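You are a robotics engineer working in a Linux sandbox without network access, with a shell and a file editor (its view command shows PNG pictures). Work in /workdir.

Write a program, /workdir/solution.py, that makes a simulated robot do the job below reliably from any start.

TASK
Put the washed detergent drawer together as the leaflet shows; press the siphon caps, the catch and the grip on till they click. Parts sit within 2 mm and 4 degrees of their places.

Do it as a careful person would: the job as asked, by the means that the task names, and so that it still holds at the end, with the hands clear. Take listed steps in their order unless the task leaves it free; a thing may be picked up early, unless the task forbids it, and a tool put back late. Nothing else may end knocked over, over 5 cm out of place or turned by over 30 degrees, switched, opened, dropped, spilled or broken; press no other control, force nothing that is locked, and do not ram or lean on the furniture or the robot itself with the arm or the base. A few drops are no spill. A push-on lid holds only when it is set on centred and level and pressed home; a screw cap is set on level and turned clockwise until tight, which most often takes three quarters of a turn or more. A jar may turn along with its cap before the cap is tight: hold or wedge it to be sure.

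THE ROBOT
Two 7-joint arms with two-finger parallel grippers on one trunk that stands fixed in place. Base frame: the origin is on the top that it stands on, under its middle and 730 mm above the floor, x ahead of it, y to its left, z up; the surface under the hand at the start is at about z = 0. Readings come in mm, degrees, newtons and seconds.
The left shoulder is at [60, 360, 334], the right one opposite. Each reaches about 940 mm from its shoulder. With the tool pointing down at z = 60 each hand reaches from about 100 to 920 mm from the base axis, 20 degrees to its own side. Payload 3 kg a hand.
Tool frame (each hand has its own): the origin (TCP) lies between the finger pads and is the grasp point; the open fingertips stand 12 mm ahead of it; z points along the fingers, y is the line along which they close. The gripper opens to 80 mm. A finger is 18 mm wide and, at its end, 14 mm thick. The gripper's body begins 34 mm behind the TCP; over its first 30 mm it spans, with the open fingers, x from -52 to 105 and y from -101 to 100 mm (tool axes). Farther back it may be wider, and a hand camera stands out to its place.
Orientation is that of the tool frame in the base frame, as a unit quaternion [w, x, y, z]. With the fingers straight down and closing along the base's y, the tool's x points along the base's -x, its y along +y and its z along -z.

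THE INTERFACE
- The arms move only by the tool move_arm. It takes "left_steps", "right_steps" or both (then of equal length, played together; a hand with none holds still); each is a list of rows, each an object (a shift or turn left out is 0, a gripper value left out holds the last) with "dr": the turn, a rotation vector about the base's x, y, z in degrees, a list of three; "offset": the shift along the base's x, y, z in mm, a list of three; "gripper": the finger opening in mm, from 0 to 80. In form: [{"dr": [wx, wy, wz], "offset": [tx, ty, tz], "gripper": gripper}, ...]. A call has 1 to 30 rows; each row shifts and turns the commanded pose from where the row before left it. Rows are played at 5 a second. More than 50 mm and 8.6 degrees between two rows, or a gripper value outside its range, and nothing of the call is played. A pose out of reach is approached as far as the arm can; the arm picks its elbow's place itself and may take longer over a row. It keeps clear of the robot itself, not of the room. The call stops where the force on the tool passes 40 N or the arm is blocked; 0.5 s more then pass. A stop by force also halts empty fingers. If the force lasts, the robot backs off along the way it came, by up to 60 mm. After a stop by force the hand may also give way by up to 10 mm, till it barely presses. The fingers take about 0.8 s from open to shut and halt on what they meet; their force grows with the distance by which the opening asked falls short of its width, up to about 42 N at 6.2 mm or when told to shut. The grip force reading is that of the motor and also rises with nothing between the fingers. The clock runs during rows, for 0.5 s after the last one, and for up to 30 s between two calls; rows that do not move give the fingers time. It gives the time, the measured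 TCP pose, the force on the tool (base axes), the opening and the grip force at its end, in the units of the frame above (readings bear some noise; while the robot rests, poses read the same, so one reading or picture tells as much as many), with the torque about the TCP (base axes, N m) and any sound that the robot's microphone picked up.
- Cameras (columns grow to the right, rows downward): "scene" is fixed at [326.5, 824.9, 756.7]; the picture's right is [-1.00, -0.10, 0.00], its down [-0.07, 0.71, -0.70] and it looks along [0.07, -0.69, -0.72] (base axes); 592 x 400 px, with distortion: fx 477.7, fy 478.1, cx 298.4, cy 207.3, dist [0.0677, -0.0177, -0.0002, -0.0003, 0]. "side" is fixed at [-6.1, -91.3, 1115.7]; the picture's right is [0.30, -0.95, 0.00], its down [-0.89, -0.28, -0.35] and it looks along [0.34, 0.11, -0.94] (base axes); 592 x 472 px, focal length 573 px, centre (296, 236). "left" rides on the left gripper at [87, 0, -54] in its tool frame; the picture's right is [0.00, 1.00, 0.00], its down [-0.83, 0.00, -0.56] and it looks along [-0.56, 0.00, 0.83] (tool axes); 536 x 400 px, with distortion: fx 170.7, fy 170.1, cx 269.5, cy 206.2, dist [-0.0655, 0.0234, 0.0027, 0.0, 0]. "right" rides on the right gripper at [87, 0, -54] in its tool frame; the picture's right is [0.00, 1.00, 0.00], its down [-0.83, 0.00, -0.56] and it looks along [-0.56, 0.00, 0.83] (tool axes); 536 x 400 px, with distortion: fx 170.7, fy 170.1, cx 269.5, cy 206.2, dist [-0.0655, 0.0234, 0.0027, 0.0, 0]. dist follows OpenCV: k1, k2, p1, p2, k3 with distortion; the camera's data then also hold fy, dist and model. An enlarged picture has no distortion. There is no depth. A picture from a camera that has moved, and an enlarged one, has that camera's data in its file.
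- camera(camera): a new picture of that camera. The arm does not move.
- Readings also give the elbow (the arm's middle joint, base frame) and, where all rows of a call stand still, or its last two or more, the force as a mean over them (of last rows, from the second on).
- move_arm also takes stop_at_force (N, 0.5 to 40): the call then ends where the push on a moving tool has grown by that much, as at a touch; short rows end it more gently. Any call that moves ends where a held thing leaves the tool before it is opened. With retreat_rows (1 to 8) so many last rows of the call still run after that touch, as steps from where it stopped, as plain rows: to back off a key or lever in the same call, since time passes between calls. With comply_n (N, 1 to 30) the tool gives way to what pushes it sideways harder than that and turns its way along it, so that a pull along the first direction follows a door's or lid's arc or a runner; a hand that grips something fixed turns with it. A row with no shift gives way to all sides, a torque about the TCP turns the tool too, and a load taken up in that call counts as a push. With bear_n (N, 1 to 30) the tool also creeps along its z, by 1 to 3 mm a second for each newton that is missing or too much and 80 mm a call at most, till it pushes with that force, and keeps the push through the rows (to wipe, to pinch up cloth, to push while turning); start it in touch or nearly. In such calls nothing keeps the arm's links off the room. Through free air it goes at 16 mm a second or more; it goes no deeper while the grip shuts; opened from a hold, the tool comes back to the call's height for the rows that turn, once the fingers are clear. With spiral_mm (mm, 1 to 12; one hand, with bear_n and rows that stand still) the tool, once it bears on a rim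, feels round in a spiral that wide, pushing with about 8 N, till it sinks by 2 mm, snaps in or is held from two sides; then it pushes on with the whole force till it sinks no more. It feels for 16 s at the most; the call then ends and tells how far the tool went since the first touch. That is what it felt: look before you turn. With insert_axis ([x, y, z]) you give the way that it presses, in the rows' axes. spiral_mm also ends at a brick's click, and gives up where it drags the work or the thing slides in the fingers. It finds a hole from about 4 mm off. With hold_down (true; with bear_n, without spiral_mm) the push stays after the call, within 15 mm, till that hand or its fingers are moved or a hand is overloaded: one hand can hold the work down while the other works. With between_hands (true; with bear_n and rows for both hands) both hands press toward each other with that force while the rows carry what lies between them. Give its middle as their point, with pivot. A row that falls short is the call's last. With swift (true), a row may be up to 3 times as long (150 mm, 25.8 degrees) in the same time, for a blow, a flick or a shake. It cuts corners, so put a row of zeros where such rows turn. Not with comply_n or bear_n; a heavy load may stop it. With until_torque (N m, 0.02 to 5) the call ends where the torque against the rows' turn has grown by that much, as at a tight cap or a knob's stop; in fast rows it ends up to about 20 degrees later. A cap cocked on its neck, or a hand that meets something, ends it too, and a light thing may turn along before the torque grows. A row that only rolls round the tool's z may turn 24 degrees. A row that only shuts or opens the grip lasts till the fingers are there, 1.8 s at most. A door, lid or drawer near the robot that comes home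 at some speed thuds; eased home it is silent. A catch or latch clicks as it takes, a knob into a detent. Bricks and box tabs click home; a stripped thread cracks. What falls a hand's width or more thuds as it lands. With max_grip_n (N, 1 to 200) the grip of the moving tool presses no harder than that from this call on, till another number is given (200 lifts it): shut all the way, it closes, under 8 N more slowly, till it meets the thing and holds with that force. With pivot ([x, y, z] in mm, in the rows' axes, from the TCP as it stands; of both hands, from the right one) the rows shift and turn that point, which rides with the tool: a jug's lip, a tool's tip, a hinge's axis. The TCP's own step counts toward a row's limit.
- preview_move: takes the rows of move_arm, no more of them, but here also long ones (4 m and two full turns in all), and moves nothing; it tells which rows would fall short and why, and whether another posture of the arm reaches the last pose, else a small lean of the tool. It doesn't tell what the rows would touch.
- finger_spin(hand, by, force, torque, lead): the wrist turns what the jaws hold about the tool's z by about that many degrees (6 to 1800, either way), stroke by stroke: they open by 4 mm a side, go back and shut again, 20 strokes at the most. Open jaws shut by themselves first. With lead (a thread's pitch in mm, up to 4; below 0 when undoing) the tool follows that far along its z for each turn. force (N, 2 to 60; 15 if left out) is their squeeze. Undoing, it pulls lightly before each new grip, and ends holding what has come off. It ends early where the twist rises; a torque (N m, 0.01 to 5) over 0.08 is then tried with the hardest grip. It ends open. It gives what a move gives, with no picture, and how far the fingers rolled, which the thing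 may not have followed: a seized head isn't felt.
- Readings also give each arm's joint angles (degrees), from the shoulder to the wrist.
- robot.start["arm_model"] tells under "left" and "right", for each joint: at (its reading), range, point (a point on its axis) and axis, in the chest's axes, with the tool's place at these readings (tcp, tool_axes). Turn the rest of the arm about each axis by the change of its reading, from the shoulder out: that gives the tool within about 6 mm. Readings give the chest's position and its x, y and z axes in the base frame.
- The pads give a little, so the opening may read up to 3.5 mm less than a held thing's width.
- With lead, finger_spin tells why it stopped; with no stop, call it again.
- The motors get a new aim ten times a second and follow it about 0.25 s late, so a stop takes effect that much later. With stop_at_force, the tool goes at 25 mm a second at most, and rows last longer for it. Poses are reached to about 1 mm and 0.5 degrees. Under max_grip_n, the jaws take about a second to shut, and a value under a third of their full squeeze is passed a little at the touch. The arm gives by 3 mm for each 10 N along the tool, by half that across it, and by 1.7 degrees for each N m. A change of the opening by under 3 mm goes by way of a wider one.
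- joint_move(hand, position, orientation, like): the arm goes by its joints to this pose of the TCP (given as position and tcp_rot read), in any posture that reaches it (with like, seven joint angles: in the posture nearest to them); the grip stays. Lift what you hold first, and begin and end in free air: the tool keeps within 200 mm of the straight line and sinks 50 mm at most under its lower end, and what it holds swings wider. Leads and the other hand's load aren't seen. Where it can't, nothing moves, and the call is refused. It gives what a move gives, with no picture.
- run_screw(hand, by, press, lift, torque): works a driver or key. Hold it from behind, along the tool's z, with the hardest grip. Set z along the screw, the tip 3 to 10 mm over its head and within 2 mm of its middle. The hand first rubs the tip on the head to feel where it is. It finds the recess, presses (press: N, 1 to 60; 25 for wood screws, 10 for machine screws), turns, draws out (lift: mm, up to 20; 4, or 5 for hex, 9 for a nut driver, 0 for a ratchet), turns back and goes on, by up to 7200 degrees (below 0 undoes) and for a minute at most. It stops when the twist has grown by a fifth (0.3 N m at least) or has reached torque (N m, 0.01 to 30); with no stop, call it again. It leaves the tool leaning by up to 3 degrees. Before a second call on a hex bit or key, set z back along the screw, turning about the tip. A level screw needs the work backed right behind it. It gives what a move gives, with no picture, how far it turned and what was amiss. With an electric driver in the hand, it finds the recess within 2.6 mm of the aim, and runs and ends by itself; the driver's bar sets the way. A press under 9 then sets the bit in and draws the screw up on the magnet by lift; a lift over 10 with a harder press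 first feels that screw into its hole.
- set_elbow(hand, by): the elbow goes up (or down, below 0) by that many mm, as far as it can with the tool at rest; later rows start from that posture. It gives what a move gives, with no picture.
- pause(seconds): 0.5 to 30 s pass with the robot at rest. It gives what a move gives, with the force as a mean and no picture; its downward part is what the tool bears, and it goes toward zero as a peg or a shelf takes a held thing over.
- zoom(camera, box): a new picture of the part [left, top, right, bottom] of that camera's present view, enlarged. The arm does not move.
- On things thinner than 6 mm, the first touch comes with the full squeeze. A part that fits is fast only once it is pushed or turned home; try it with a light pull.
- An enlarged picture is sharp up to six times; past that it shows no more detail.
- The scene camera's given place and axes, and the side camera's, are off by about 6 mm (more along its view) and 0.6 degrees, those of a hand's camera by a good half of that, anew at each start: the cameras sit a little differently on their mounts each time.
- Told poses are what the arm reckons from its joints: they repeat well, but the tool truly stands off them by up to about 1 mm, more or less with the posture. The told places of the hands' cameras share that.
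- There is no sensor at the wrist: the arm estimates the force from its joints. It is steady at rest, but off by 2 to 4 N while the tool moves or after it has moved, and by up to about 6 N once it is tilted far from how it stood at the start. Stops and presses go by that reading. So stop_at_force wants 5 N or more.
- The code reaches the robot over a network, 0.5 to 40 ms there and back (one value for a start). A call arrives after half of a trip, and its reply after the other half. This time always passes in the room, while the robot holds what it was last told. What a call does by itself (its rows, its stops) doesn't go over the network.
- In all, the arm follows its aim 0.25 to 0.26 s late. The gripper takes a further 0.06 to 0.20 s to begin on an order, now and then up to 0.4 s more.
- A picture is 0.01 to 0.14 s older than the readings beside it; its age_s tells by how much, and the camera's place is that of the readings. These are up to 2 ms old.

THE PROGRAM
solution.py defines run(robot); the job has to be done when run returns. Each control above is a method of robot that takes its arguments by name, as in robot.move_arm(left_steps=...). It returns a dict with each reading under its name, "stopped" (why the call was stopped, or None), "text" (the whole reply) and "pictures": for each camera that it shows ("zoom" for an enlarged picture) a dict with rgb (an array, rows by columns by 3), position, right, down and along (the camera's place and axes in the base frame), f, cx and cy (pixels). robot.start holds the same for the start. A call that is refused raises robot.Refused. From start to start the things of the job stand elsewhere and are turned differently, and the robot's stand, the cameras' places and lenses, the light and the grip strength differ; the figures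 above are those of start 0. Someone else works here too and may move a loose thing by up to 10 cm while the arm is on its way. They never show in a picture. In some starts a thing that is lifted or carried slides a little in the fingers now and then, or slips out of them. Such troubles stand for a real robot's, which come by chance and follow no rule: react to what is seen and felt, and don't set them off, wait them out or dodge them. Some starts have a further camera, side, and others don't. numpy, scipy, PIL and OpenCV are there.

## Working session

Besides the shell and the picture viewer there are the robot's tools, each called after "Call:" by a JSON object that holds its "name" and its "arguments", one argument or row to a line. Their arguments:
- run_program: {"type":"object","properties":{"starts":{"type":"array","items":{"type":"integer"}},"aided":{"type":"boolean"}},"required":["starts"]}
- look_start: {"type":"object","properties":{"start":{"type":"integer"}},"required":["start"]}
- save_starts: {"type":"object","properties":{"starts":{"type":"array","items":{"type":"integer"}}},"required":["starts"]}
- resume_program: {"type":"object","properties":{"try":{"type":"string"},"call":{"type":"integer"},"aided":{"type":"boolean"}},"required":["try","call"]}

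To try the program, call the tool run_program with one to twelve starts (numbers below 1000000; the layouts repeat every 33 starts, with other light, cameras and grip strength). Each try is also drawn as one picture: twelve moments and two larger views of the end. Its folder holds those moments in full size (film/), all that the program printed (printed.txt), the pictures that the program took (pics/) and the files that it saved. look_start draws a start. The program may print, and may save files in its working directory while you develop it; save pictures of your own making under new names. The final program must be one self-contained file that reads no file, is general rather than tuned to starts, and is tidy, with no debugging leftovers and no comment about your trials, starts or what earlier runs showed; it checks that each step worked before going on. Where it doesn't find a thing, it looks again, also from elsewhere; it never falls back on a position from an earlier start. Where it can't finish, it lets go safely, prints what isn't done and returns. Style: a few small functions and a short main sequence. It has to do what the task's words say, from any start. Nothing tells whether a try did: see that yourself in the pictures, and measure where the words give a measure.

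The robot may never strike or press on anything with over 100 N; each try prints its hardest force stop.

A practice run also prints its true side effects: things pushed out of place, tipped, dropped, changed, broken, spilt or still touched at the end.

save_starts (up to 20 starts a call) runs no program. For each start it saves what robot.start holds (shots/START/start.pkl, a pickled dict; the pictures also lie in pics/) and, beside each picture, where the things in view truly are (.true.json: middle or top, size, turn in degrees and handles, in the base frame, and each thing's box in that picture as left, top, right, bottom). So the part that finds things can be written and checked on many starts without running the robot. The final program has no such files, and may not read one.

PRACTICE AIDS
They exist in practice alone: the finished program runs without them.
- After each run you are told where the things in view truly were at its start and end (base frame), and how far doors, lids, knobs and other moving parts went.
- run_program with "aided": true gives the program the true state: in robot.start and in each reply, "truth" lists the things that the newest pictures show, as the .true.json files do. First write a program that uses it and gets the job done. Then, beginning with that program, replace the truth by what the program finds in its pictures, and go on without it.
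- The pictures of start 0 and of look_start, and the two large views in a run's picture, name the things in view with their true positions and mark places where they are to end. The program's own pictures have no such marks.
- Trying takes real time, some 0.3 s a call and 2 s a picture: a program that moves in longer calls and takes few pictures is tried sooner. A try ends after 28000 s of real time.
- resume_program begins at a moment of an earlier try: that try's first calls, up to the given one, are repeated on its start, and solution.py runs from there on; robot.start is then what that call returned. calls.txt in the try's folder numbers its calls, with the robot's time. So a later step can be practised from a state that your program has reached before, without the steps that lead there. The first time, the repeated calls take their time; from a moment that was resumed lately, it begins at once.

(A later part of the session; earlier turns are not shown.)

Call:
{"name": "run_program", "arguments": {
  "starts": [42,50,57,37,52,63,44,59,35,65],
  "aided": true
}}

```text
start 42: the program ran to its end; ended at 124 s after 105 calls; force stops 0; side effects: none; picture: runs/008_start42/film.png
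truly, at the start (base frame, mm): detergent drawer body middle [292.0, -27.0, 28.0], turned -5.0 degrees; long divider middle [225.0, 259.0, 26.0], turned 90.0 degrees; short divider middle [348.0, 325.0, 29.0], turned -90.0 degrees; liquid gate middle [288.0, 325.0, 37.0], turned -90.0 degrees; filling cover middle [335.0, -324.0, 11.0], turned -90.0 degrees; front panel middle [563.0, -237.0, 41.0], turned -41.0 degrees; siphon cap middle [444.0, -361.0, 20.0], turned 30.0 degrees; siphon cap middle [184.0, -443.0, 20.0], turned 173.0 degrees; pull grip middle [424.0, -243.0, 8.0], turned 3.0 degrees; release catch middle [138.0, -204.0, 15.0], turned -64.0 degrees; leaflet middle [625.0, 93.0, 133.0], turned -91.0 degrees
truly, at the end (base frame, mm): detergent drawer body middle [292.0, -27.0, 28.0], turned -5.0 degrees; long divider middle [225.0, 259.0, 26.0], turned 90.0 degrees; short divider middle [348.0, 325.0, 29.0], turned -90.0 degrees; liquid gate middle [288.0, 325.0, 37.0], turned -90.0 degrees; filling cover middle [335.0, -324.0, 11.0], turned -90.0 degrees; front panel middle [563.0, -237.0, 41.0], turned -41.0 degrees; siphon cap middle [444.0, -361.0, 20.0], turned 30.0 degrees; siphon cap middle [184.0, -443.0, 20.0], turned 173.0 degrees; pull grip middle [424.0, -243.0, 8.0], turned 3.0 degrees; release catch middle [138.0, -204.0, 15.0], turned -64.0 degrees; leaflet middle [625.0, 93.0, 133.0], turned -91.0 degrees
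drift [  5.  -2.  11. 162.   1.  20. -45.] [ 15.  -2.   1. 162.   0.  19. -44.]
time 127 5

start 50: the program ran to its end; ended at 115 s after 66 calls; force stops 0; side effects: none; picture: runs/008_start50/film.png
truly, at the start (base frame, mm): detergent drawer body middle [315.0, 26.0, 28.0], turned 3.0 degrees; long divider middle [273.0, 198.0, 32.0], turned -173.0 degrees; short divider middle [348.0, 275.0, 29.0], turned -90.0 degrees; liquid gate middle [288.0, 275.0, 37.0], turned -90.0 degrees; filling cover middle [320.0, -366.0, 11.0], turned -91.0 degrees; front panel middle [599.0, -323.0, 41.0], turned -90.0 degrees; siphon cap middle [216.0, -258.0, 20.0], turned -156.0 degrees; siphon cap middle [421.0, -247.0, 20.0], turned 85.0 degrees; pull grip middle [145.0, -180.0, 8.0], turned -94.0 degrees; release catch middle [170.0, -354.0, 15.0], turned 113.0 degrees; leaflet middle [655.0, 4.0, 133.0], turned -89.0 degrees
truly, at the end (base frame, mm): detergent drawer body middle [315.0, 26.0, 28.0], turned 3.0 degrees; long divider middle [273.0, 198.0, 32.0], turned -173.0 degrees; short divider middle [348.0, 275.0, 29.0], turned -90.0 degrees; liquid gate middle [288.0, 275.0, 37.0], turned -90.0 degrees; filling cover middle [320.0, -366.0, 11.0], turned -91.0 degrees; front panel middle [599.0, -323.0, 41.0], turned -90.0 degrees; siphon cap middle [216.0, -258.0, 20.0], turned -156.0 degrees; siphon cap middle [389.0, -305.0, 11.0], turned 137.0 degrees; pull grip middle [145.0, -180.0, 8.0], turned -94.0 degrees; release catch middle [170.0, -354.0, 15.0], turned 113.0 degrees
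drift [-19.   2. -34. 143.   2.  35. 185.] [-32.   2. -22. 143.   2.  35. 186.]
time 107 5

start 57: the program ran to its end; ended at 112 s after 68 calls; force stops 0; side effects: none; picture: runs/008_start57/film.png
truly, at the start (base frame, mm): detergent drawer body middle [390.0, -234.0, 28.0], turned -94.0 degrees; long divider middle [248.0, -17.0, 26.0], turned 166.0 degrees; short divider middle [348.0, 125.0, 29.0], turned -90.0 degrees; liquid gate middle [288.0, 125.0, 37.0], turned -90.0 degrees; filling cover middle [164.0, -636.0, 11.0], turned 19.0 degrees; front panel middle [583.0, -528.0, 41.0], turned -39.0 degrees; siphon cap middle [400.0, -570.0, 20.0], turned -16.0 degrees; siphon cap middle [318.0, -414.0, 20.0], turned -92.0 degrees; pull grip middle [214.0, -165.0, 8.0], turned 24.0 degrees; release catch middle [296.0, -494.0, 15.0], turned -24.0 degrees; leaflet middle [638.0, -177.0, 133.0], turned -92.0 degrees
truly, at the end (base frame, mm): detergent drawer body middle [390.0, -234.0, 28.0], turned -94.0 degrees; long divider middle [248.0, -17.0, 26.0], turned 166.0 degrees; short divider middle [348.0, 125.0, 29.0], turned -90.0 degrees; liquid gate middle [288.0, 125.0, 37.0], turned -90.0 degrees; filling cover middle [164.0, -636.0, 11.0], turned 19.0 degrees; front panel middle [583.0, -528.0, 41.0], turned -39.0 degrees; siphon cap middle [400.0, -570.0, 20.0], turned -16.0 degrees; siphon cap middle [318.0, -414.0, 20.0], turned -92.0 degrees; pull grip middle [214.0, -165.0, 8.0], turned 24.0 degrees; release catch middle [296.0, -494.0, 15.0], turned -24.0 degrees
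drift [-53.  -3.  16. 159.   2.  25. 141.] [-41.  -3.   4. 159.   0.  25. 142.]
drift [-52.  -3.  15. 153. -12.  43. 153.] [-42.  -3.   5. 153. -13.  43. 154.]
drift [ -15.    2.  -19.  154.    1.   24. -125.] [  -2.    2.  -32.  154.    3.   24. -126.]
time 95 6

start 37: the program ran to its end; ended at 111 s after 67 calls; force stops 0; side effects: none; picture: runs/008_start37/film.png
truly, at the start (base frame, mm): detergent drawer body middle [229.0, 136.0, 28.0], turned -68.0 degrees; long divider middle [410.0, 457.0, 6.0], turned 92.0 degrees; short divider middle [298.0, 425.0, 29.0], turned -90.0 degrees; liquid gate middle [238.0, 425.0, 37.0], turned -90.0 degrees; filling cover middle [275.0, -183.0, 11.0], turned -93.0 degrees; front panel middle [442.0, -115.0, 41.0], turned -93.0 degrees; siphon cap middle [633.0, -113.0, 20.0], turned -7.0 degrees; siphon cap middle [152.0, -114.0, 20.0], turned -29.0 degrees; pull grip middle [122.0, -220.0, 8.0], turned 172.0 degrees; release catch middle [456.0, -186.0, 15.0], turned 93.0 degrees; leaflet middle [542.0, 156.0, 133.0], turned -99.0 degrees
truly, at the end (base frame, mm): detergent drawer body middle [229.0, 136.0, 28.0], turned -68.0 degrees; long divider middle [410.0, 457.0, 6.0], turned 92.0 degrees; short divider middle [298.0, 425.0, 29.0], turned -90.0 degrees; liquid gate middle [238.0, 425.0, 37.0], turned -90.0 degrees; filling cover middle [275.0, -183.0, 11.0], turned -93.0 degrees; front panel middle [442.0, -115.0, 41.0], turned -93.0 degrees; siphon cap middle [633.0, -113.0, 20.0], turned -7.0 degrees; siphon cap middle [152.0, -114.0, 20.0], turned -29.0 degrees; pull grip middle [122.0, -220.0, 8.0], turned 172.0 degrees; release catch middle [456.0, -186.0, 15.0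], turned 93.0 degrees
drift [ -2.   4. -40. 101.   2.  90.  -3.] [-10.   4. -32. 102.   1.  90.  -3.]
drift [  24.   -1.  -11.  162.   -1.   19. -107.] [   2.   -1.   10.  162.    1.   19. -108.]
drift [ 24.   4.  -3. 152.   0.  24. -69.] [ 15.   4.   6. 152.  -2.  24. -67.]
time 96 5

start 52: the program ran to its end; ended at 104 s after 66 calls; force stops 0; side effects: none; picture: runs/008_start52/film.png
truly, at the start (base frame, mm): detergent drawer body middle [152.0, 74.0, 28.0], turned 94.0 degrees; long divider middle [453.0, 232.0, 14.0], turned -56.0 degrees; short divider middle [348.0, 225.0, 29.0], turned -90.0 degrees; liquid gate middle [288.0, 225.0, 37.0], turned -90.0 degrees; filling cover middle [329.0, -593.0, 11.0], turned -94.0 degrees; front panel middle [461.0, -521.0, 41.0], turned 12.0 degrees; siphon cap middle [275.0, -413.0, 20.0], turned -80.0 degrees; siphon cap middle [278.0, -125.0, 20.0], turned 4.0 degrees; pull grip middle [314.0, -302.0, 8.0], turned 5.0 degrees; release catch middle [317.0, -190.0, 15.0], turned 162.0 degrees; leaflet middle [578.0, -153.0, 133.0], turned -81.0 degrees
truly, at the end (base frame, mm): detergent drawer body middle [152.0, 74.0, 28.0], turned 94.0 degrees; long divider middle [453.0, 232.0, 14.0], turned -56.0 degrees; short divider middle [348.0, 225.0, 29.0], turned -90.0 degrees; liquid gate middle [288.0, 225.0, 37.0], turned -90.0 degrees; filling cover middle [329.0, -593.0, 11.0], turned -94.0 degrees; front panel middle [461.0, -521.0, 41.0], turned 12.0 degrees; siphon cap middle [275.0, -413.0, 20.0], turned -80.0 degrees; siphon cap middle [278.0, -125.0, 20.0], turned 4.0 degrees; pull grip middle [314.0, -302.0, 8.0], turned 5.0 degrees; release catch middle [317.0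, -190.0, 15.0], turned 162.0 degrees
drift [  1.   1. -21. 157.   1.  22. -51.] [-13.   1.  -7. 156.   1.  22. -51.]
time 95 5

start 63: the program ran to its end; ended at 108 s after 69 calls; force stops 0; side effects: none; picture: runs/008_start63/film.png
truly, at the start (base frame, mm): detergent drawer body middle [297.0, 266.0, 28.0], turned 166.0 degrees; long divider middle [153.0, 509.0, 26.0], turned 95.0 degrees; short divider middle [348.0, 525.0, 29.0], turned -90.0 degrees; liquid gate middle [288.0, 525.0, 37.0], turned -90.0 degrees; filling cover middle [381.0, 42.0, 11.0], turned 1.0 degrees; front panel middle [366.0, -142.0, 41.0], turned 120.0 degrees; siphon cap middle [205.0, -233.0, 20.0], turned -109.0 degrees; siphon cap middle [663.0, 21.0, 20.0], turned 43.0 degrees; pull grip middle [206.0, 72.0, 8.0], turned 173.0 degrees; release catch middle [222.0, -94.0, 15.0], turned -172.0 degrees; leaflet middle [612.0, 329.0, 133.0], turned -97.0 degrees
truly, at the end (base frame, mm): detergent drawer body middle [297.0, 266.0, 28.0], turned 166.0 degrees; long divider middle [153.0, 509.0, 26.0], turned 95.0 degrees; short divider middle [348.0, 525.0, 29.0], turned -90.0 degrees; liquid gate middle [288.0, 525.0, 37.0], turned -90.0 degrees; filling cover middle [381.0, 42.0, 11.0], turned 1.0 degrees; front panel middle [366.0, -142.0, 41.0], turned 120.0 degrees; siphon cap middle [205.0, -233.0, 20.0], turned -109.0 degrees; siphon cap middle [663.0, 21.0, 20.0], turned 43.0 degrees; pull grip middle [206.0, 72.0, 8.0], turned 173.0 degrees; release catch middle [222.0, -94.0, 15.0], turned -172.0 degrees
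time 99 7

start 44: the program ran to its end; ended at 93 s after 66 calls; force stops 0; side effects: none; picture: runs/008_start44/film.png
truly, at the start (base frame, mm): detergent drawer body middle [341.0, -32.0, 28.0], turned -88.0 degrees; long divider middle [207.0, 190.0, 7.0], turned -167.0 degrees; short divider middle [298.0, 325.0, 29.0], turned -90.0 degrees; liquid gate middle [238.0, 325.0, 37.0], turned -90.0 degrees; filling cover middle [247.0, -432.0, 11.0], turned -90.0 degrees; front panel middle [440.0, -306.0, 41.0], turned -179.0 degrees; siphon cap middle [154.0, -119.0, 20.0], turned 161.0 degrees; siphon cap middle [173.0, -420.0, 20.0], turned -62.0 degrees; pull grip middle [544.0, -349.0, 8.0], turned 56.0 degrees; release catch middle [158.0, -61.0, 15.0], turned -1.0 degrees; leaflet middle [580.0, 114.0, 133.0], turned -84.0 degrees
truly, at the end (base frame, mm): detergent drawer body middle [341.0, -32.0, 28.0], turned -88.0 degrees; long divider middle [207.0, 190.0, 7.0], turned -167.0 degrees; short divider middle [298.0, 325.0, 29.0], turned -90.0 degrees; liquid gate middle [238.0, 325.0, 37.0], turned -90.0 degrees; filling cover middle [247.0, -432.0, 11.0], turned -90.0 degrees; front panel middle [440.0, -306.0, 41.0], turned -179.0 degrees; siphon cap middle [154.0, -119.0, 20.0], turned 161.0 degrees; siphon cap middle [173.0, -420.0, 20.0], turned -62.0 degrees; pull grip middle [544.0, -349.0, 8.0], turned 56.0 degrees; release catch middle [158.0, -61.0, 15.0], turned -1.0 degrees
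time 89 5

start 59: the program ran to its end; ended at 103 s after 66 calls; force stops 0; side effects: none; picture: runs/008_start59/film.png
truly, at the start (base frame, mm): detergent drawer body middle [271.0, 184.0, 28.0], turned 179.0 degrees; long divider middle [379.0, 371.0, 6.0], turned -3.0 degrees; short divider middle [348.0, 525.0, 29.0], turned -90.0 degrees; liquid gate middle [288.0, 525.0, 37.0], turned -90.0 degrees; filling cover middle [309.0, -79.0, 11.0], turned -95.0 degrees; front panel middle [132.0, -84.0, 41.0], turned -172.0 degrees; siphon cap middle [118.0, 71.0, 20.0], turned 55.0 degrees; siphon cap middle [223.0, 18.0, 20.0], turned -38.0 degrees; pull grip middle [471.0, 44.0, 8.0], turned 3.0 degrees; release catch middle [270.0, 72.0, 15.0], turned -174.0 degrees; leaflet middle [664.0, 230.0, 133.0], turned -89.0 degrees
truly, at the end (base frame, mm): detergent drawer body middle [271.0, 184.0, 28.0], turned 179.0 degrees; long divider middle [379.0, 371.0, 6.0], turned -3.0 degrees; short divider middle [348.0, 525.0, 29.0], turned -90.0 degrees; liquid gate middle [288.0, 525.0, 37.0], turned -90.0 degrees; filling cover middle [309.0, -79.0, 11.0], turned -95.0 degrees; front panel middle [132.0, -84.0, 41.0], turned -172.0 degrees; siphon cap middle [118.0, 71.0, 20.0], turned 55.0 degrees; siphon cap middle [223.0, 18.0, 20.0], turned -38.0 degrees; pull grip middle [471.0, 44.0, 8.0], turned 3.0 degrees; release catch middle [270.0, 72.0, 15.0], turned -174.0 degrees
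time 100 5

start 35: the program ran to its end; ended at 97 s after 67 calls; force stops 0; side effects: none; picture: runs/008_start35/film.png
truly, at the start (base frame, mm): detergent drawer body middle [163.0, 55.0, 28.0], turned -100.0 degrees; long divider middle [463.0, 134.0, 26.0], turned 87.0 degrees; short divider middle [348.0, 225.0, 29.0], turned -90.0 degrees; liquid gate middle [288.0, 225.0, 37.0], turned -90.0 degrees; filling cover middle [211.0, -560.0, 11.0], turned 10.0 degrees; front panel middle [413.0, -106.0, 41.0], turned -179.0 degrees; siphon cap middle [284.0, -202.0, 20.0], turned 133.0 degrees; siphon cap middle [176.0, -178.0, 20.0], turned 77.0 degrees; pull grip middle [417.0, -264.0, 8.0], turned 72.0 degrees; release catch middle [495.0, -484.0, 15.0], turned 24.0 degrees; leaflet middle [629.0, 5.0, 133.0], turned -80.0 degrees
truly, at the end (base frame, mm): detergent drawer body middle [163.0, 55.0, 28.0], turned -100.0 degrees; long divider middle [463.0, 134.0, 26.0], turned 87.0 degrees; short divider middle [348.0, 225.0, 29.0], turned -90.0 degrees; liquid gate middle [288.0, 225.0, 37.0], turned -90.0 degrees; filling cover middle [211.0, -560.0, 11.0], turned 10.0 degrees; front panel middle [413.0, -106.0, 41.0], turned -179.0 degrees; siphon cap middle [284.0, -202.0, 20.0], turned 133.0 degrees; siphon cap middle [176.0, -178.0, 20.0], turned 77.0 degrees; pull grip middle [417.0, -264.0, 8.0], turned 72.0 degrees; release catch middle [495.0, -484.0, 15.0], turned 24.0 degrees
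drift [ -0.   4. -42. 102.   2.  91.  -3.] [-10.   4. -32. 101.   2.  91.  -2.]
drift [  26.    1.   46.  144.   -2.   35. -137.] [  37.    1.   34.  144.   -1.   35. -137.]
drift [-22.  -3.  35. 162.   4.  20. -81.] [-13.  -2.  26. 162.   2.  20. -80.]
time 98 5

start 65: the program ran to its end; ended at 105 s after 68 calls; force stops 0; side effects: none; picture: runs/008_start65/film.png
truly, at the start (base frame, mm): detergent drawer body middle [368.0, 19.0, 28.0], turned -97.0 degrees; long divider middle [68.0, 130.0, 26.0], turned -30.0 degrees; short divider middle [348.0, 325.0, 29.0], turned -90.0 degrees; liquid gate middle [288.0, 325.0, 37.0], turned -90.0 degrees; filling cover middle [277.0, -265.0, 11.0], turned -177.0 degrees; front panel middle [471.0, -282.0, 41.0], turned 174.0 degrees; siphon cap middle [602.0, -192.0, 20.0], turned -32.0 degrees; siphon cap middle [541.0, -180.0, 20.0], turned 14.0 degrees; pull grip middle [170.0, -132.0, 8.0], turned -147.0 degrees; release catch middle [412.0, -360.0, 15.0], turned 103.0 degrees; leaflet middle [594.0, 140.0, 133.0], turned -86.0 degrees
truly, at the end (base frame, mm): detergent drawer body middle [368.0, 19.0, 28.0], turned -97.0 degrees; long divider middle [68.0, 130.0, 26.0], turned -30.0 degrees; short divider middle [348.0, 325.0, 29.0], turned -90.0 degrees; liquid gate middle [288.0, 325.0, 37.0], turned -90.0 degrees; filling cover middle [277.0, -265.0, 11.0], turned -177.0 degrees; front panel middle [471.0, -282.0, 41.0], turned 174.0 degrees; siphon cap middle [602.0, -192.0, 20.0], turned -32.0 degrees; siphon cap middle [541.0, -180.0, 20.0], turned 14.0 degrees; pull grip middle [170.0, -132.0, 8.0], turned -147.0 degrees; release catch middle [412.0, -360.0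, 15.0], turned 103.0 degrees
drift [ -1.   4. -41. 101.   2.  90.  -3.] [-10.   4. -32. 101.   2.  91.  -2.]
drift [-13.  -1. -41. 146.  -1.  34. -83.] [-22.  -1. -32. 146.  -1.  35. -83.]
drift [   6.    1.    3.  150.   -0.   29. -141.] [  -3.    1.   12.  150.   -1.   29. -140.]
time 95 6
```

```bash
cd /workdir; cat runs/008_start42/steps.txt
```

```text
go t=107.6 read [350.5 -99.8 199.9] cam [350.7 -99.1 199.3] rot [-0.17  0.01  0.1 ] F [ 0.8  0.6 -1.5]
again t=107.6 read [350.5 -99.8 199.9] cam [350.6 -99.1 199.3] rot [-0.16  0.01  0.11] F [ 0.8  0.6 -1.5]
pause t=109.1 read [350.3 -99.7 199.9] cam [350.6 -99.1 199.4] rot [-0.12  0.02  0.17] F [ 0.3 -0.2 -1.8]
pause t=111.7 read [350.3 -99.7 199.9] cam [350.6 -99.1 199.4] rot [-0.12  0.02  0.17] F [ 0.4 -0.6 -1.2]
[0.3, 0, 0] t=112.4 read [350.3 -99.7 199.9] cam [350.6 -99.1 199.4] rot [-0.12  0.02  0.17] F [ 0.2 -1.  -1. ]
[0.3, 0, 0] t=113.2 read [350.3 -99.7 199.9] cam [350.6 -99.1 199.4] rot [-0.12  0.02  0.17] F [-0.3 -1.1 -1. ]
[0.3, 0, 0] t=114.0 read [ 351.3 -100.   199.8] cam [351.6 -99.2 199.2] rot [-0.14  0.01  0.17] F [ 0.5  0.7 -0.4]
[-0.5, 0, 0] t=114.7 read [350.1 -99.8 199.8] cam [350.5 -99.1 199.4] rot [-0.12  0.02  0.17] F [-0.3  0.2 -1.3]
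[0, 0.5, 0] t=115.5 read [350.1 -99.8 199.7] cam [350.5 -99.1 199.3] rot [-0.13  0.03  0.17] F [-0.5  0.4 -1.5]
[0, 0.5, 0] t=116.2 read [350.1 -98.9 199.6] cam [350.6 -98.1 198.9] rot [-0.13  0.04  0.18] F [-0.8  0.  -0.8]
[0, 0, 0] t=117.0 read [350.1 -98.9 199.7] cam [350.6 -98.2 198.9] rot [-0.12  0.03  0.17] F [-1.2 -0.4 -0.7]
[0, 0, -10] t=117.7 read [350.5 -98.6 190.2] cam [351.1 -97.7 189.5] rot [-0.14  0.02  0.17] F [-1.1 -1.2  0.3]
[0, 0, 0] t=118.5 read [350.4 -98.7 190.4] cam [351.  -97.8 189.6] rot [-0.14  0.02  0.16] F [-0.7 -0.3  0.2]
[0, 0, -20] t=119.2 read [350.3 -99.4 169.9] cam [350.7 -98.6 169.5] rot [-0.14  0.05  0.18] F [-0.7 -0.1 -0.9]
[0, 0, 0] t=120.0 read [350.3 -99.3 170.1] cam [350.7 -98.5 169.7] rot [-0.12  0.02  0.17] F [-0.1 -0.5 -0.8]
[0, 0, 30] t=120.8 read [349.9 -98.9 200.1] cam [350.1 -98.3 199.5] rot [-0.11  0.01  0.14] F [-0.5 -0.3 -2.1]
[0, 0, 0] t=121.5 read [350.  -98.8 199.9] cam [350.3 -98.2 199.4] rot [-0.12  0.03  0.17] F [-0.8  0.1 -1.5]
yaw 0.2 t=122.3 read [350.  -98.8 199.9] cam [350.2 -98.2 199.4] rot [-0.12  0.02  0.17] F [-1.1  0.  -1.3]
yaw 0.2 t=123.0 read [350.  -98.8 200. ] cam [350.2 -98.2 199.4] rot [-0.12  0.02  0.17] F [-0.4  0.1 -1.9]
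yaw -0.2 t=123.8 read [350.  -98.8 199.9] cam [350.2 -98.2 199.4] rot [-0.12  0.02  0.17] F [-0.6 -0.2 -2. ]
```

```bash
cd /workdir && ls && wc -l src/*.py && cat src/a_geometry.py src/b_parts.py
```

```text
body1.pkl
body2.pkl
fake.py
geo.py
lg.py
m_body.py
m_body2.py
m_body3.py
m_left.py
m_right.py
m_under.py
meas.py
mont.py
pics
runs
shots
solution.py
src
start0
t_arm.py
tr.py
  168 src/a_geometry.py
   72 src/b_parts.py
   77 src/c_arm.py
  184 src/d_motion.py
   24 src/e_vision.py
   17 src/p1.py
   41 src/p2.py
   18 src/p3.py
   22 src/p4.py
   58 src/probe_base.py
   49 src/x_collect.py
  730 total
"""Puts the detergent drawer together. Lengths are in mm, angles in degrees, poses are 4 x 4 matrices."""
from dataclasses import dataclass, field
from itertools import product

import cv2
import numpy as np
from numpy.linalg import inv, norm
from scipy.sparse.csgraph import dijkstra
from scipy.spatial import ConvexHull
from scipy.spatial.transform import Rotation

X, Y, Z = range(3)
SIDES = (-1, 1)


class Failed(Exception):
    """A step did not work."""


# ---------------------------------------------------------------- geometry

def turn(axis, angle):
    """Turn about a coordinate axis; the angle may be an array."""
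    a = np.radians(angle)
    pose = np.tile(np.eye(4), np.shape(a) + (1, 1))
    i, j = (axis + 1) % 3, (axis + 2) % 3
    pose[..., i, i] = pose[..., j, j] = np.cos(a)
    pose[..., j, i], pose[..., i, j] = np.sin(a), -np.sin(a)
    return pose


def shift(x=0, y=0, z=0):
    pose = np.eye(4)
    pose[:3, 3] = x, y, z
    return pose


def carry(pose, points):
    return np.asarray(points) @ pose[:3, :3].T + pose[:3, 3]


def nudged(pose, step):
    """The pose shifted by step[:3] and turned about its own origin by the rotation vector step[3:]."""
    out = shift(*step[:3]) @ pose
    out[:3, :3] = Rotation.from_rotvec(step[3:], degrees=True).as_matrix() @ pose[:3, :3]
    return out


def step_between(a, b):
    """The step that nudges pose a into pose b."""
    spin = Rotation.from_matrix(b[..., :3, :3] @ a[..., :3, :3].swapaxes(-1, -2)).as_rotvec(degrees=True)
    return np.concatenate([b[..., :3, 3] - a[..., :3, 3], spin], -1)


def block(xs, ys, zs, margin=0):
    """A box with a rounded margin, for clearance checks: middle, half sizes, margin."""
    spans = np.array([xs, ys, zs], float)
    return [*spans.mean(1), *np.ptp(spans, axis=1) / 2, margin]


def ball(x, y, z, radius):
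    return [x, y, z, 0, 0, 0, radius]


def placed(pose, blocks):
    """Blocks at one pose or at many: each row holds middle, half sizes, margin and axes."""
    blocks = np.asarray(blocks, float)
    out = np.empty(pose.shape[:-2] + (len(blocks), 16))
    out[..., :3] = blocks[:, :3] @ pose[..., :3, :3].swapaxes(-1, -2) + pose[..., None, :3, 3]
    out[..., 3:7] = blocks[:, 3:]
    out[..., 7:] = pose[..., :3, :3].swapaxes(-1, -2).reshape(pose.shape[:-2] + (1, 9))
    return out


def axes_of(blocks):
    return blocks[..., 7:].reshape(blocks.shape[:-1] + (3, 3))


def gap(movers, others, enough=30):
    """For each set of placed blocks in movers, its distance from the others (separating axes), up to enough."""
    def extent(blocks):
        return (abs(axes_of(blocks)) * blocks[..., 3:6, None]).sum(-2) + blocks[..., 6:7]

    def outward(blocks, points):
        local = np.einsum('nij,nj->ni', axes_of(blocks), points - blocks[:, :3])
        return (local - local.clip(-blocks[:, 3:6], blocks[:, 3:6]))[:, None] @ axes_of(blocks)

    room = extent(movers)[:, :, None] + extent(others)[..., None, :, :] + enough
    n, i, j = np.nonzero((abs(movers[:, :, None, :3] - others[..., None, :, :3]) < room).all(-1))
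    a, b = movers[n, i], others[n, j] if others.ndim == 3 else others[j]
    crossed = np.cross(axes_of(a)[:, :, None], axes_of(b)[:, None]).reshape(-1, 9, 3)
    ways = np.concatenate([axes_of(a), axes_of(b), crossed, outward(a, b[:, :3]), outward(b, a[:, :3])], 1) + 1e-9
    ways /= norm(ways, axis=2, keepdims=True)
    apart = abs(ways @ (a - b)[:, :3, None])
    for c in (a, b):
        apart -= abs(ways @ axes_of(c).swapaxes(1, 2)) @ c[:, 3:6, None] + c[:, 6, None, None]
    out = np.full(len(movers), float(enough))
    np.minimum.at(out, n, apart[..., 0].max(1, initial=-np.inf))
    return out


def screened(points, eye, blocks):
    """Which points the placed blocks hide from the eye."""
    round_ = blocks[:, 3:6].sum(1) == 0
    balls, boxes, rays = blocks[round_], blocks[~round_], points - eye
    along = (rays @ (balls[:, :3] - eye).T / (rays ** 2).sum(1)[:, None]).clip(0, 1)
    by_ball = norm(eye + along[..., None] * rays[:, None] - balls[:, :3], axis=2) < balls[:, 6]
    start = np.einsum('bij,bj->bi', axes_of(boxes), eye - boxes[:, :3])
    slope = (rays @ axes_of(boxes).reshape(-1, 3).T).reshape(len(rays), len(boxes), 3) + 1e-9
    middle, half = -start / slope, boxes[:, 3:6] / abs(slope)
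    enter, leave = (middle - half).max(2), (middle + half).min(2)
    return by_ball.any(1) | ((enter > 0) & (enter < np.minimum(leave, 0.999))).any(1)


def box(xs, ys, zs):
    return np.array(list(product(xs, ys, zs)), float)


def rod(x, y, radius, zs, top_radius=None):
    angles = np.radians(np.arange(0, 360, 15))
    return np.array([[x + r * np.cos(a), y + r * np.sin(a), z]
                     for z, r in zip(zs, (radius, top_radius or radius)) for a in angles])


def guides(x, ys, zs):
    """The two pointed ribs of a slot."""
    profile = [(-1.8, zs[0]), (1.8, zs[0]), (-1.8, zs[1] - 4), (1.8, zs[1] - 4), (-0.3, zs[1]), (0.3, zs[1])]
    return [np.array([[x + 4.2 * side + u, y, z] for y in ys for u, z in profile]) for side in SIDES]


class Shape:
    """A union of convex solids, each given by its corners."""

    def __init__(self, *solids):
        self.corners = np.vstack(solids)
        self.bounds = box(*zip(self.corners.min(0), self.corners.max(0)))
        self.middle, self.size = self.bounds.mean(0), np.ptp(self.bounds, axis=0)
        self.blocks = np.array([block(*zip(s.min(0), s.max(0))) for s in solids])
        self.planes, marks, spacing = [], [], np.clip(self.size.max() / 60, 1, 3)
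        for solid in solids:
            hull = ConvexHull(solid)
            self.planes.append(np.unique(hull.equations.round(6), axis=0))
            for i, k in np.argwhere(hull.neighbors > np.arange(len(hull.neighbors))[:, None]):
                faces = hull.equations[[i, hull.neighbors[i, k]], :3]
                if faces[0] @ faces[1] < 0.9999:
                    a, b = solid[np.delete(hull.simplices[i], k)]
                    count = max(1, int(norm(b - a) / spacing))
                    marks += [[a + (b - a) * (t + 0.5) / count, (b - a) / norm(b - a), *faces] for t in range(count)]
        self.marks = np.array(marks)

    def covers(self, points, eye, beyond=False):
        """Which points the shape hides from the eye; with beyond, also those that it lies behind."""
        out = np.zeros(len(points), bool)
        for planes in self.planes:
            slope = (points - eye) @ planes[:, :3].T + 1e-9
            t = -(planes[:, :3] @ eye + planes[:, 3] + 0.02) / slope
            out |= np.where(slope < 0, t, 0).max(1) < np.where(slope > 0, t, 9).min(1).clip(None, 9 if beyond else 1)
        return out

    def edges(self, eye):
        """Points on the edges that show from the eye, and the edges' directions there."""
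        points, ways, first, second = self.marks.swapaxes(0, 1)
        a, b = ((eye - points) * first).sum(1) > 0, ((eye - points) * second).sum(1) > 0
        shown = (a != b) | (a & ((first * second).sum(1) < 0.9))
        shown[shown] = ~self.covers(points[shown], eye)
        return points[shown], ways[shown]


# ---------------------------------------------------------------- the things of the job

@dataclass(eq=False)
class Thing:
    """Each shape stands on z = 0 and is turned as it sits in the drawer, whose x runs from front to rear."""
    name: str
    colour: str
    shape: Shape
    seat: tuple = None                              # its place in the drawer body
    pinches: list = field(default_factory=list)     # where it can be held: point, closing direction, width
    alike: tuple = (0,)                             # turns about z that leave it the same
    clicks: bool = False


def body_shape():
    solids = [box((-117, 117), (-67, 67), (0, 4)), box((-123.3, -121), (-77.9, 77.9), (0, 55)),
              box((120, 152), (-19.7, 19.7), (0, 29.4)),
              np.vstack([box((132.1, 141.9), (-4.9, 4.9), (29.4, 38.5)), box((133, 141), (-4, 4), (40,))])]
    solids += guides(0, (61.2, 67), (4, 51)) + guides(50, (-67, -61.2), (4, 51))
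    for s in SIDES:
        solids += [box((-120, 120), (67.1 * s, 70 * s), (0, 55)), box((117.1 * s, 120 * s), (-67, 67), (0, 55)),
                   box((-113.5, 113.5), (70 * s, 73.3 * s), (26, 31.7)), box((98 * s, 104 * s), (63, 67), (4, 51)),
                   rod(60 * s, 37, 9.7, (4, 7.2)), rod(60 * s, 37, 5.5, (7.2, 38.2)),
                   rod(60 * s, 37, 5.5, (38.2, 40.2), 3.6)]
        solids += [rib[:, [Y, X, Z]] for rib in guides(3, (111.2 * s, 117 * s), (4, 51))]
    return Shape(*solids)


def panel_shape():
    solids = [np.vstack([box((-11, 1.6), (-83, 83), (0, 71.8)), box((-10, 1.2), (-84, 84), (0, 73))]),
              box((2, 11), (-84, 84), (54.5, 73))]
    for s in SIDES:
        solids += [box((2, 11), (78.6 * s, 84 * s), (0, 54.5)), box((6.5, 11), (72.4 * s, 78.6 * s), (2, 54.5)),
                   rod(-0.8, 35 * s, 3, (73, 80))]
    return Shape(*solids)


def siphon_cap(colour, x):
    pinches = [((0, 0, 28), turn(Z, a)[:3, X], 19) for a in range(0, 180, 30)]
    return Thing(colour + ' siphon cap', colour, Shape(rod(0, 0, 9.5, (0, 36.2)), rod(0, 0, 12, (36.2, 40))),
                 (x, 37, 7), pinches, tuple(range(0, 360, 15)), clicks=True)


ALONG, ACROSS, UP = np.eye(3)
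BODY = Thing('drawer body', 'white', body_shape())
LEAFLET = Thing('leaflet', 'white', Shape(box((-210, 210), (-1, 1), (0, 327))))
RACK = Thing('rack', 'wood', Shape(box((-82, 82), (-110, 110), (0, 6)), *[
    box((x + 2.8 * s, x + 11.8 * s), (y * t - 6, y * t + 6), (6, 20))
    for x, y in ((-60, 14), (0, 14), (60, 85)) for s in SIDES for t in SIDES]))
LONG = Thing('long divider', 'grey',
             Shape(box((-116.6, 116.6), (-2, 2), (0, 51)), *guides(0, (2, 7), (0, 47)), *guides(50, (-7, -2), (0, 47))),
             (0, 3, 4), [((x, 0, 42), ACROSS, 4) for x in (-100, -75, -48, -22, 25, 75, 100)]
             + [((x, 0, 25.5), UP, 51) for x in (-100, -75, -50, -25, 25, 75, 100)])
SHORT = Thing('short divider', 'yellow', Shape(box((-30.5, 30.5), (-2, 2), (0, 46.7))),
              (0, 36, 4), [((0, 0, 40), ACROSS, 4)], (0, 180))
GATE = Thing('liquid gate', 'teal', Shape(box((-33.5, 33.5), (-2, 2), (0, 44)), box((-14, 14), (-2, 2), (44, 62))),
             (50, -33, 4), [((0, 0, 54), ACROSS, 4)], (0, 180))
COVER = Thing('filling cover', 'pale',
              Shape(box((-116.6, 116.6), (-30.5, 30.5), (0, 3)), box((-21.7, 21.7), (-3.7, 3.7), (3, 22)),
                    rod(-60, 0, 19.1, (3, 3.05)), rod(60, 0, 19.1, (3, 3.05))),
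              (0, 36, 51), [((0, 0, 17), ACROSS, 8)], (0, 180))
CATCH = Thing('release catch', 'red',
              Shape(np.vstack([box((-11, 11), (-13, 13), (0, 16)), box((-11,), (-13, 13), (29.7,))])),
              (137, 0, 30), [((0, 0, 17), ACROSS, 26), ((0, 0, 15), ALONG, 22)], clicks=True)
PANEL = Thing('front panel', 'white', panel_shape(),
              (-126, 0, 0.5), [((0, y, 67), ALONG, 22) for y in (-60, -20, 0, 20, 60)])
GRIP = Thing('pull grip', 'black',
             Shape(box((-18.2, 18.2), (-54.8, 54.8), (10.5, 15.7)), box((-3.2, 18.3), (-54.8, 54.8), (0, 10.5))),
             (-134.3, 0, 73.5), [((0, y, 15), ALONG, 37) for y in (-35, 0, 35)], clicks=True)
STEPS = [LONG, SHORT, GATE, siphon_cap('blue', -60), siphon_cap('green', 60), COVER, CATCH, PANEL, GRIP]
```

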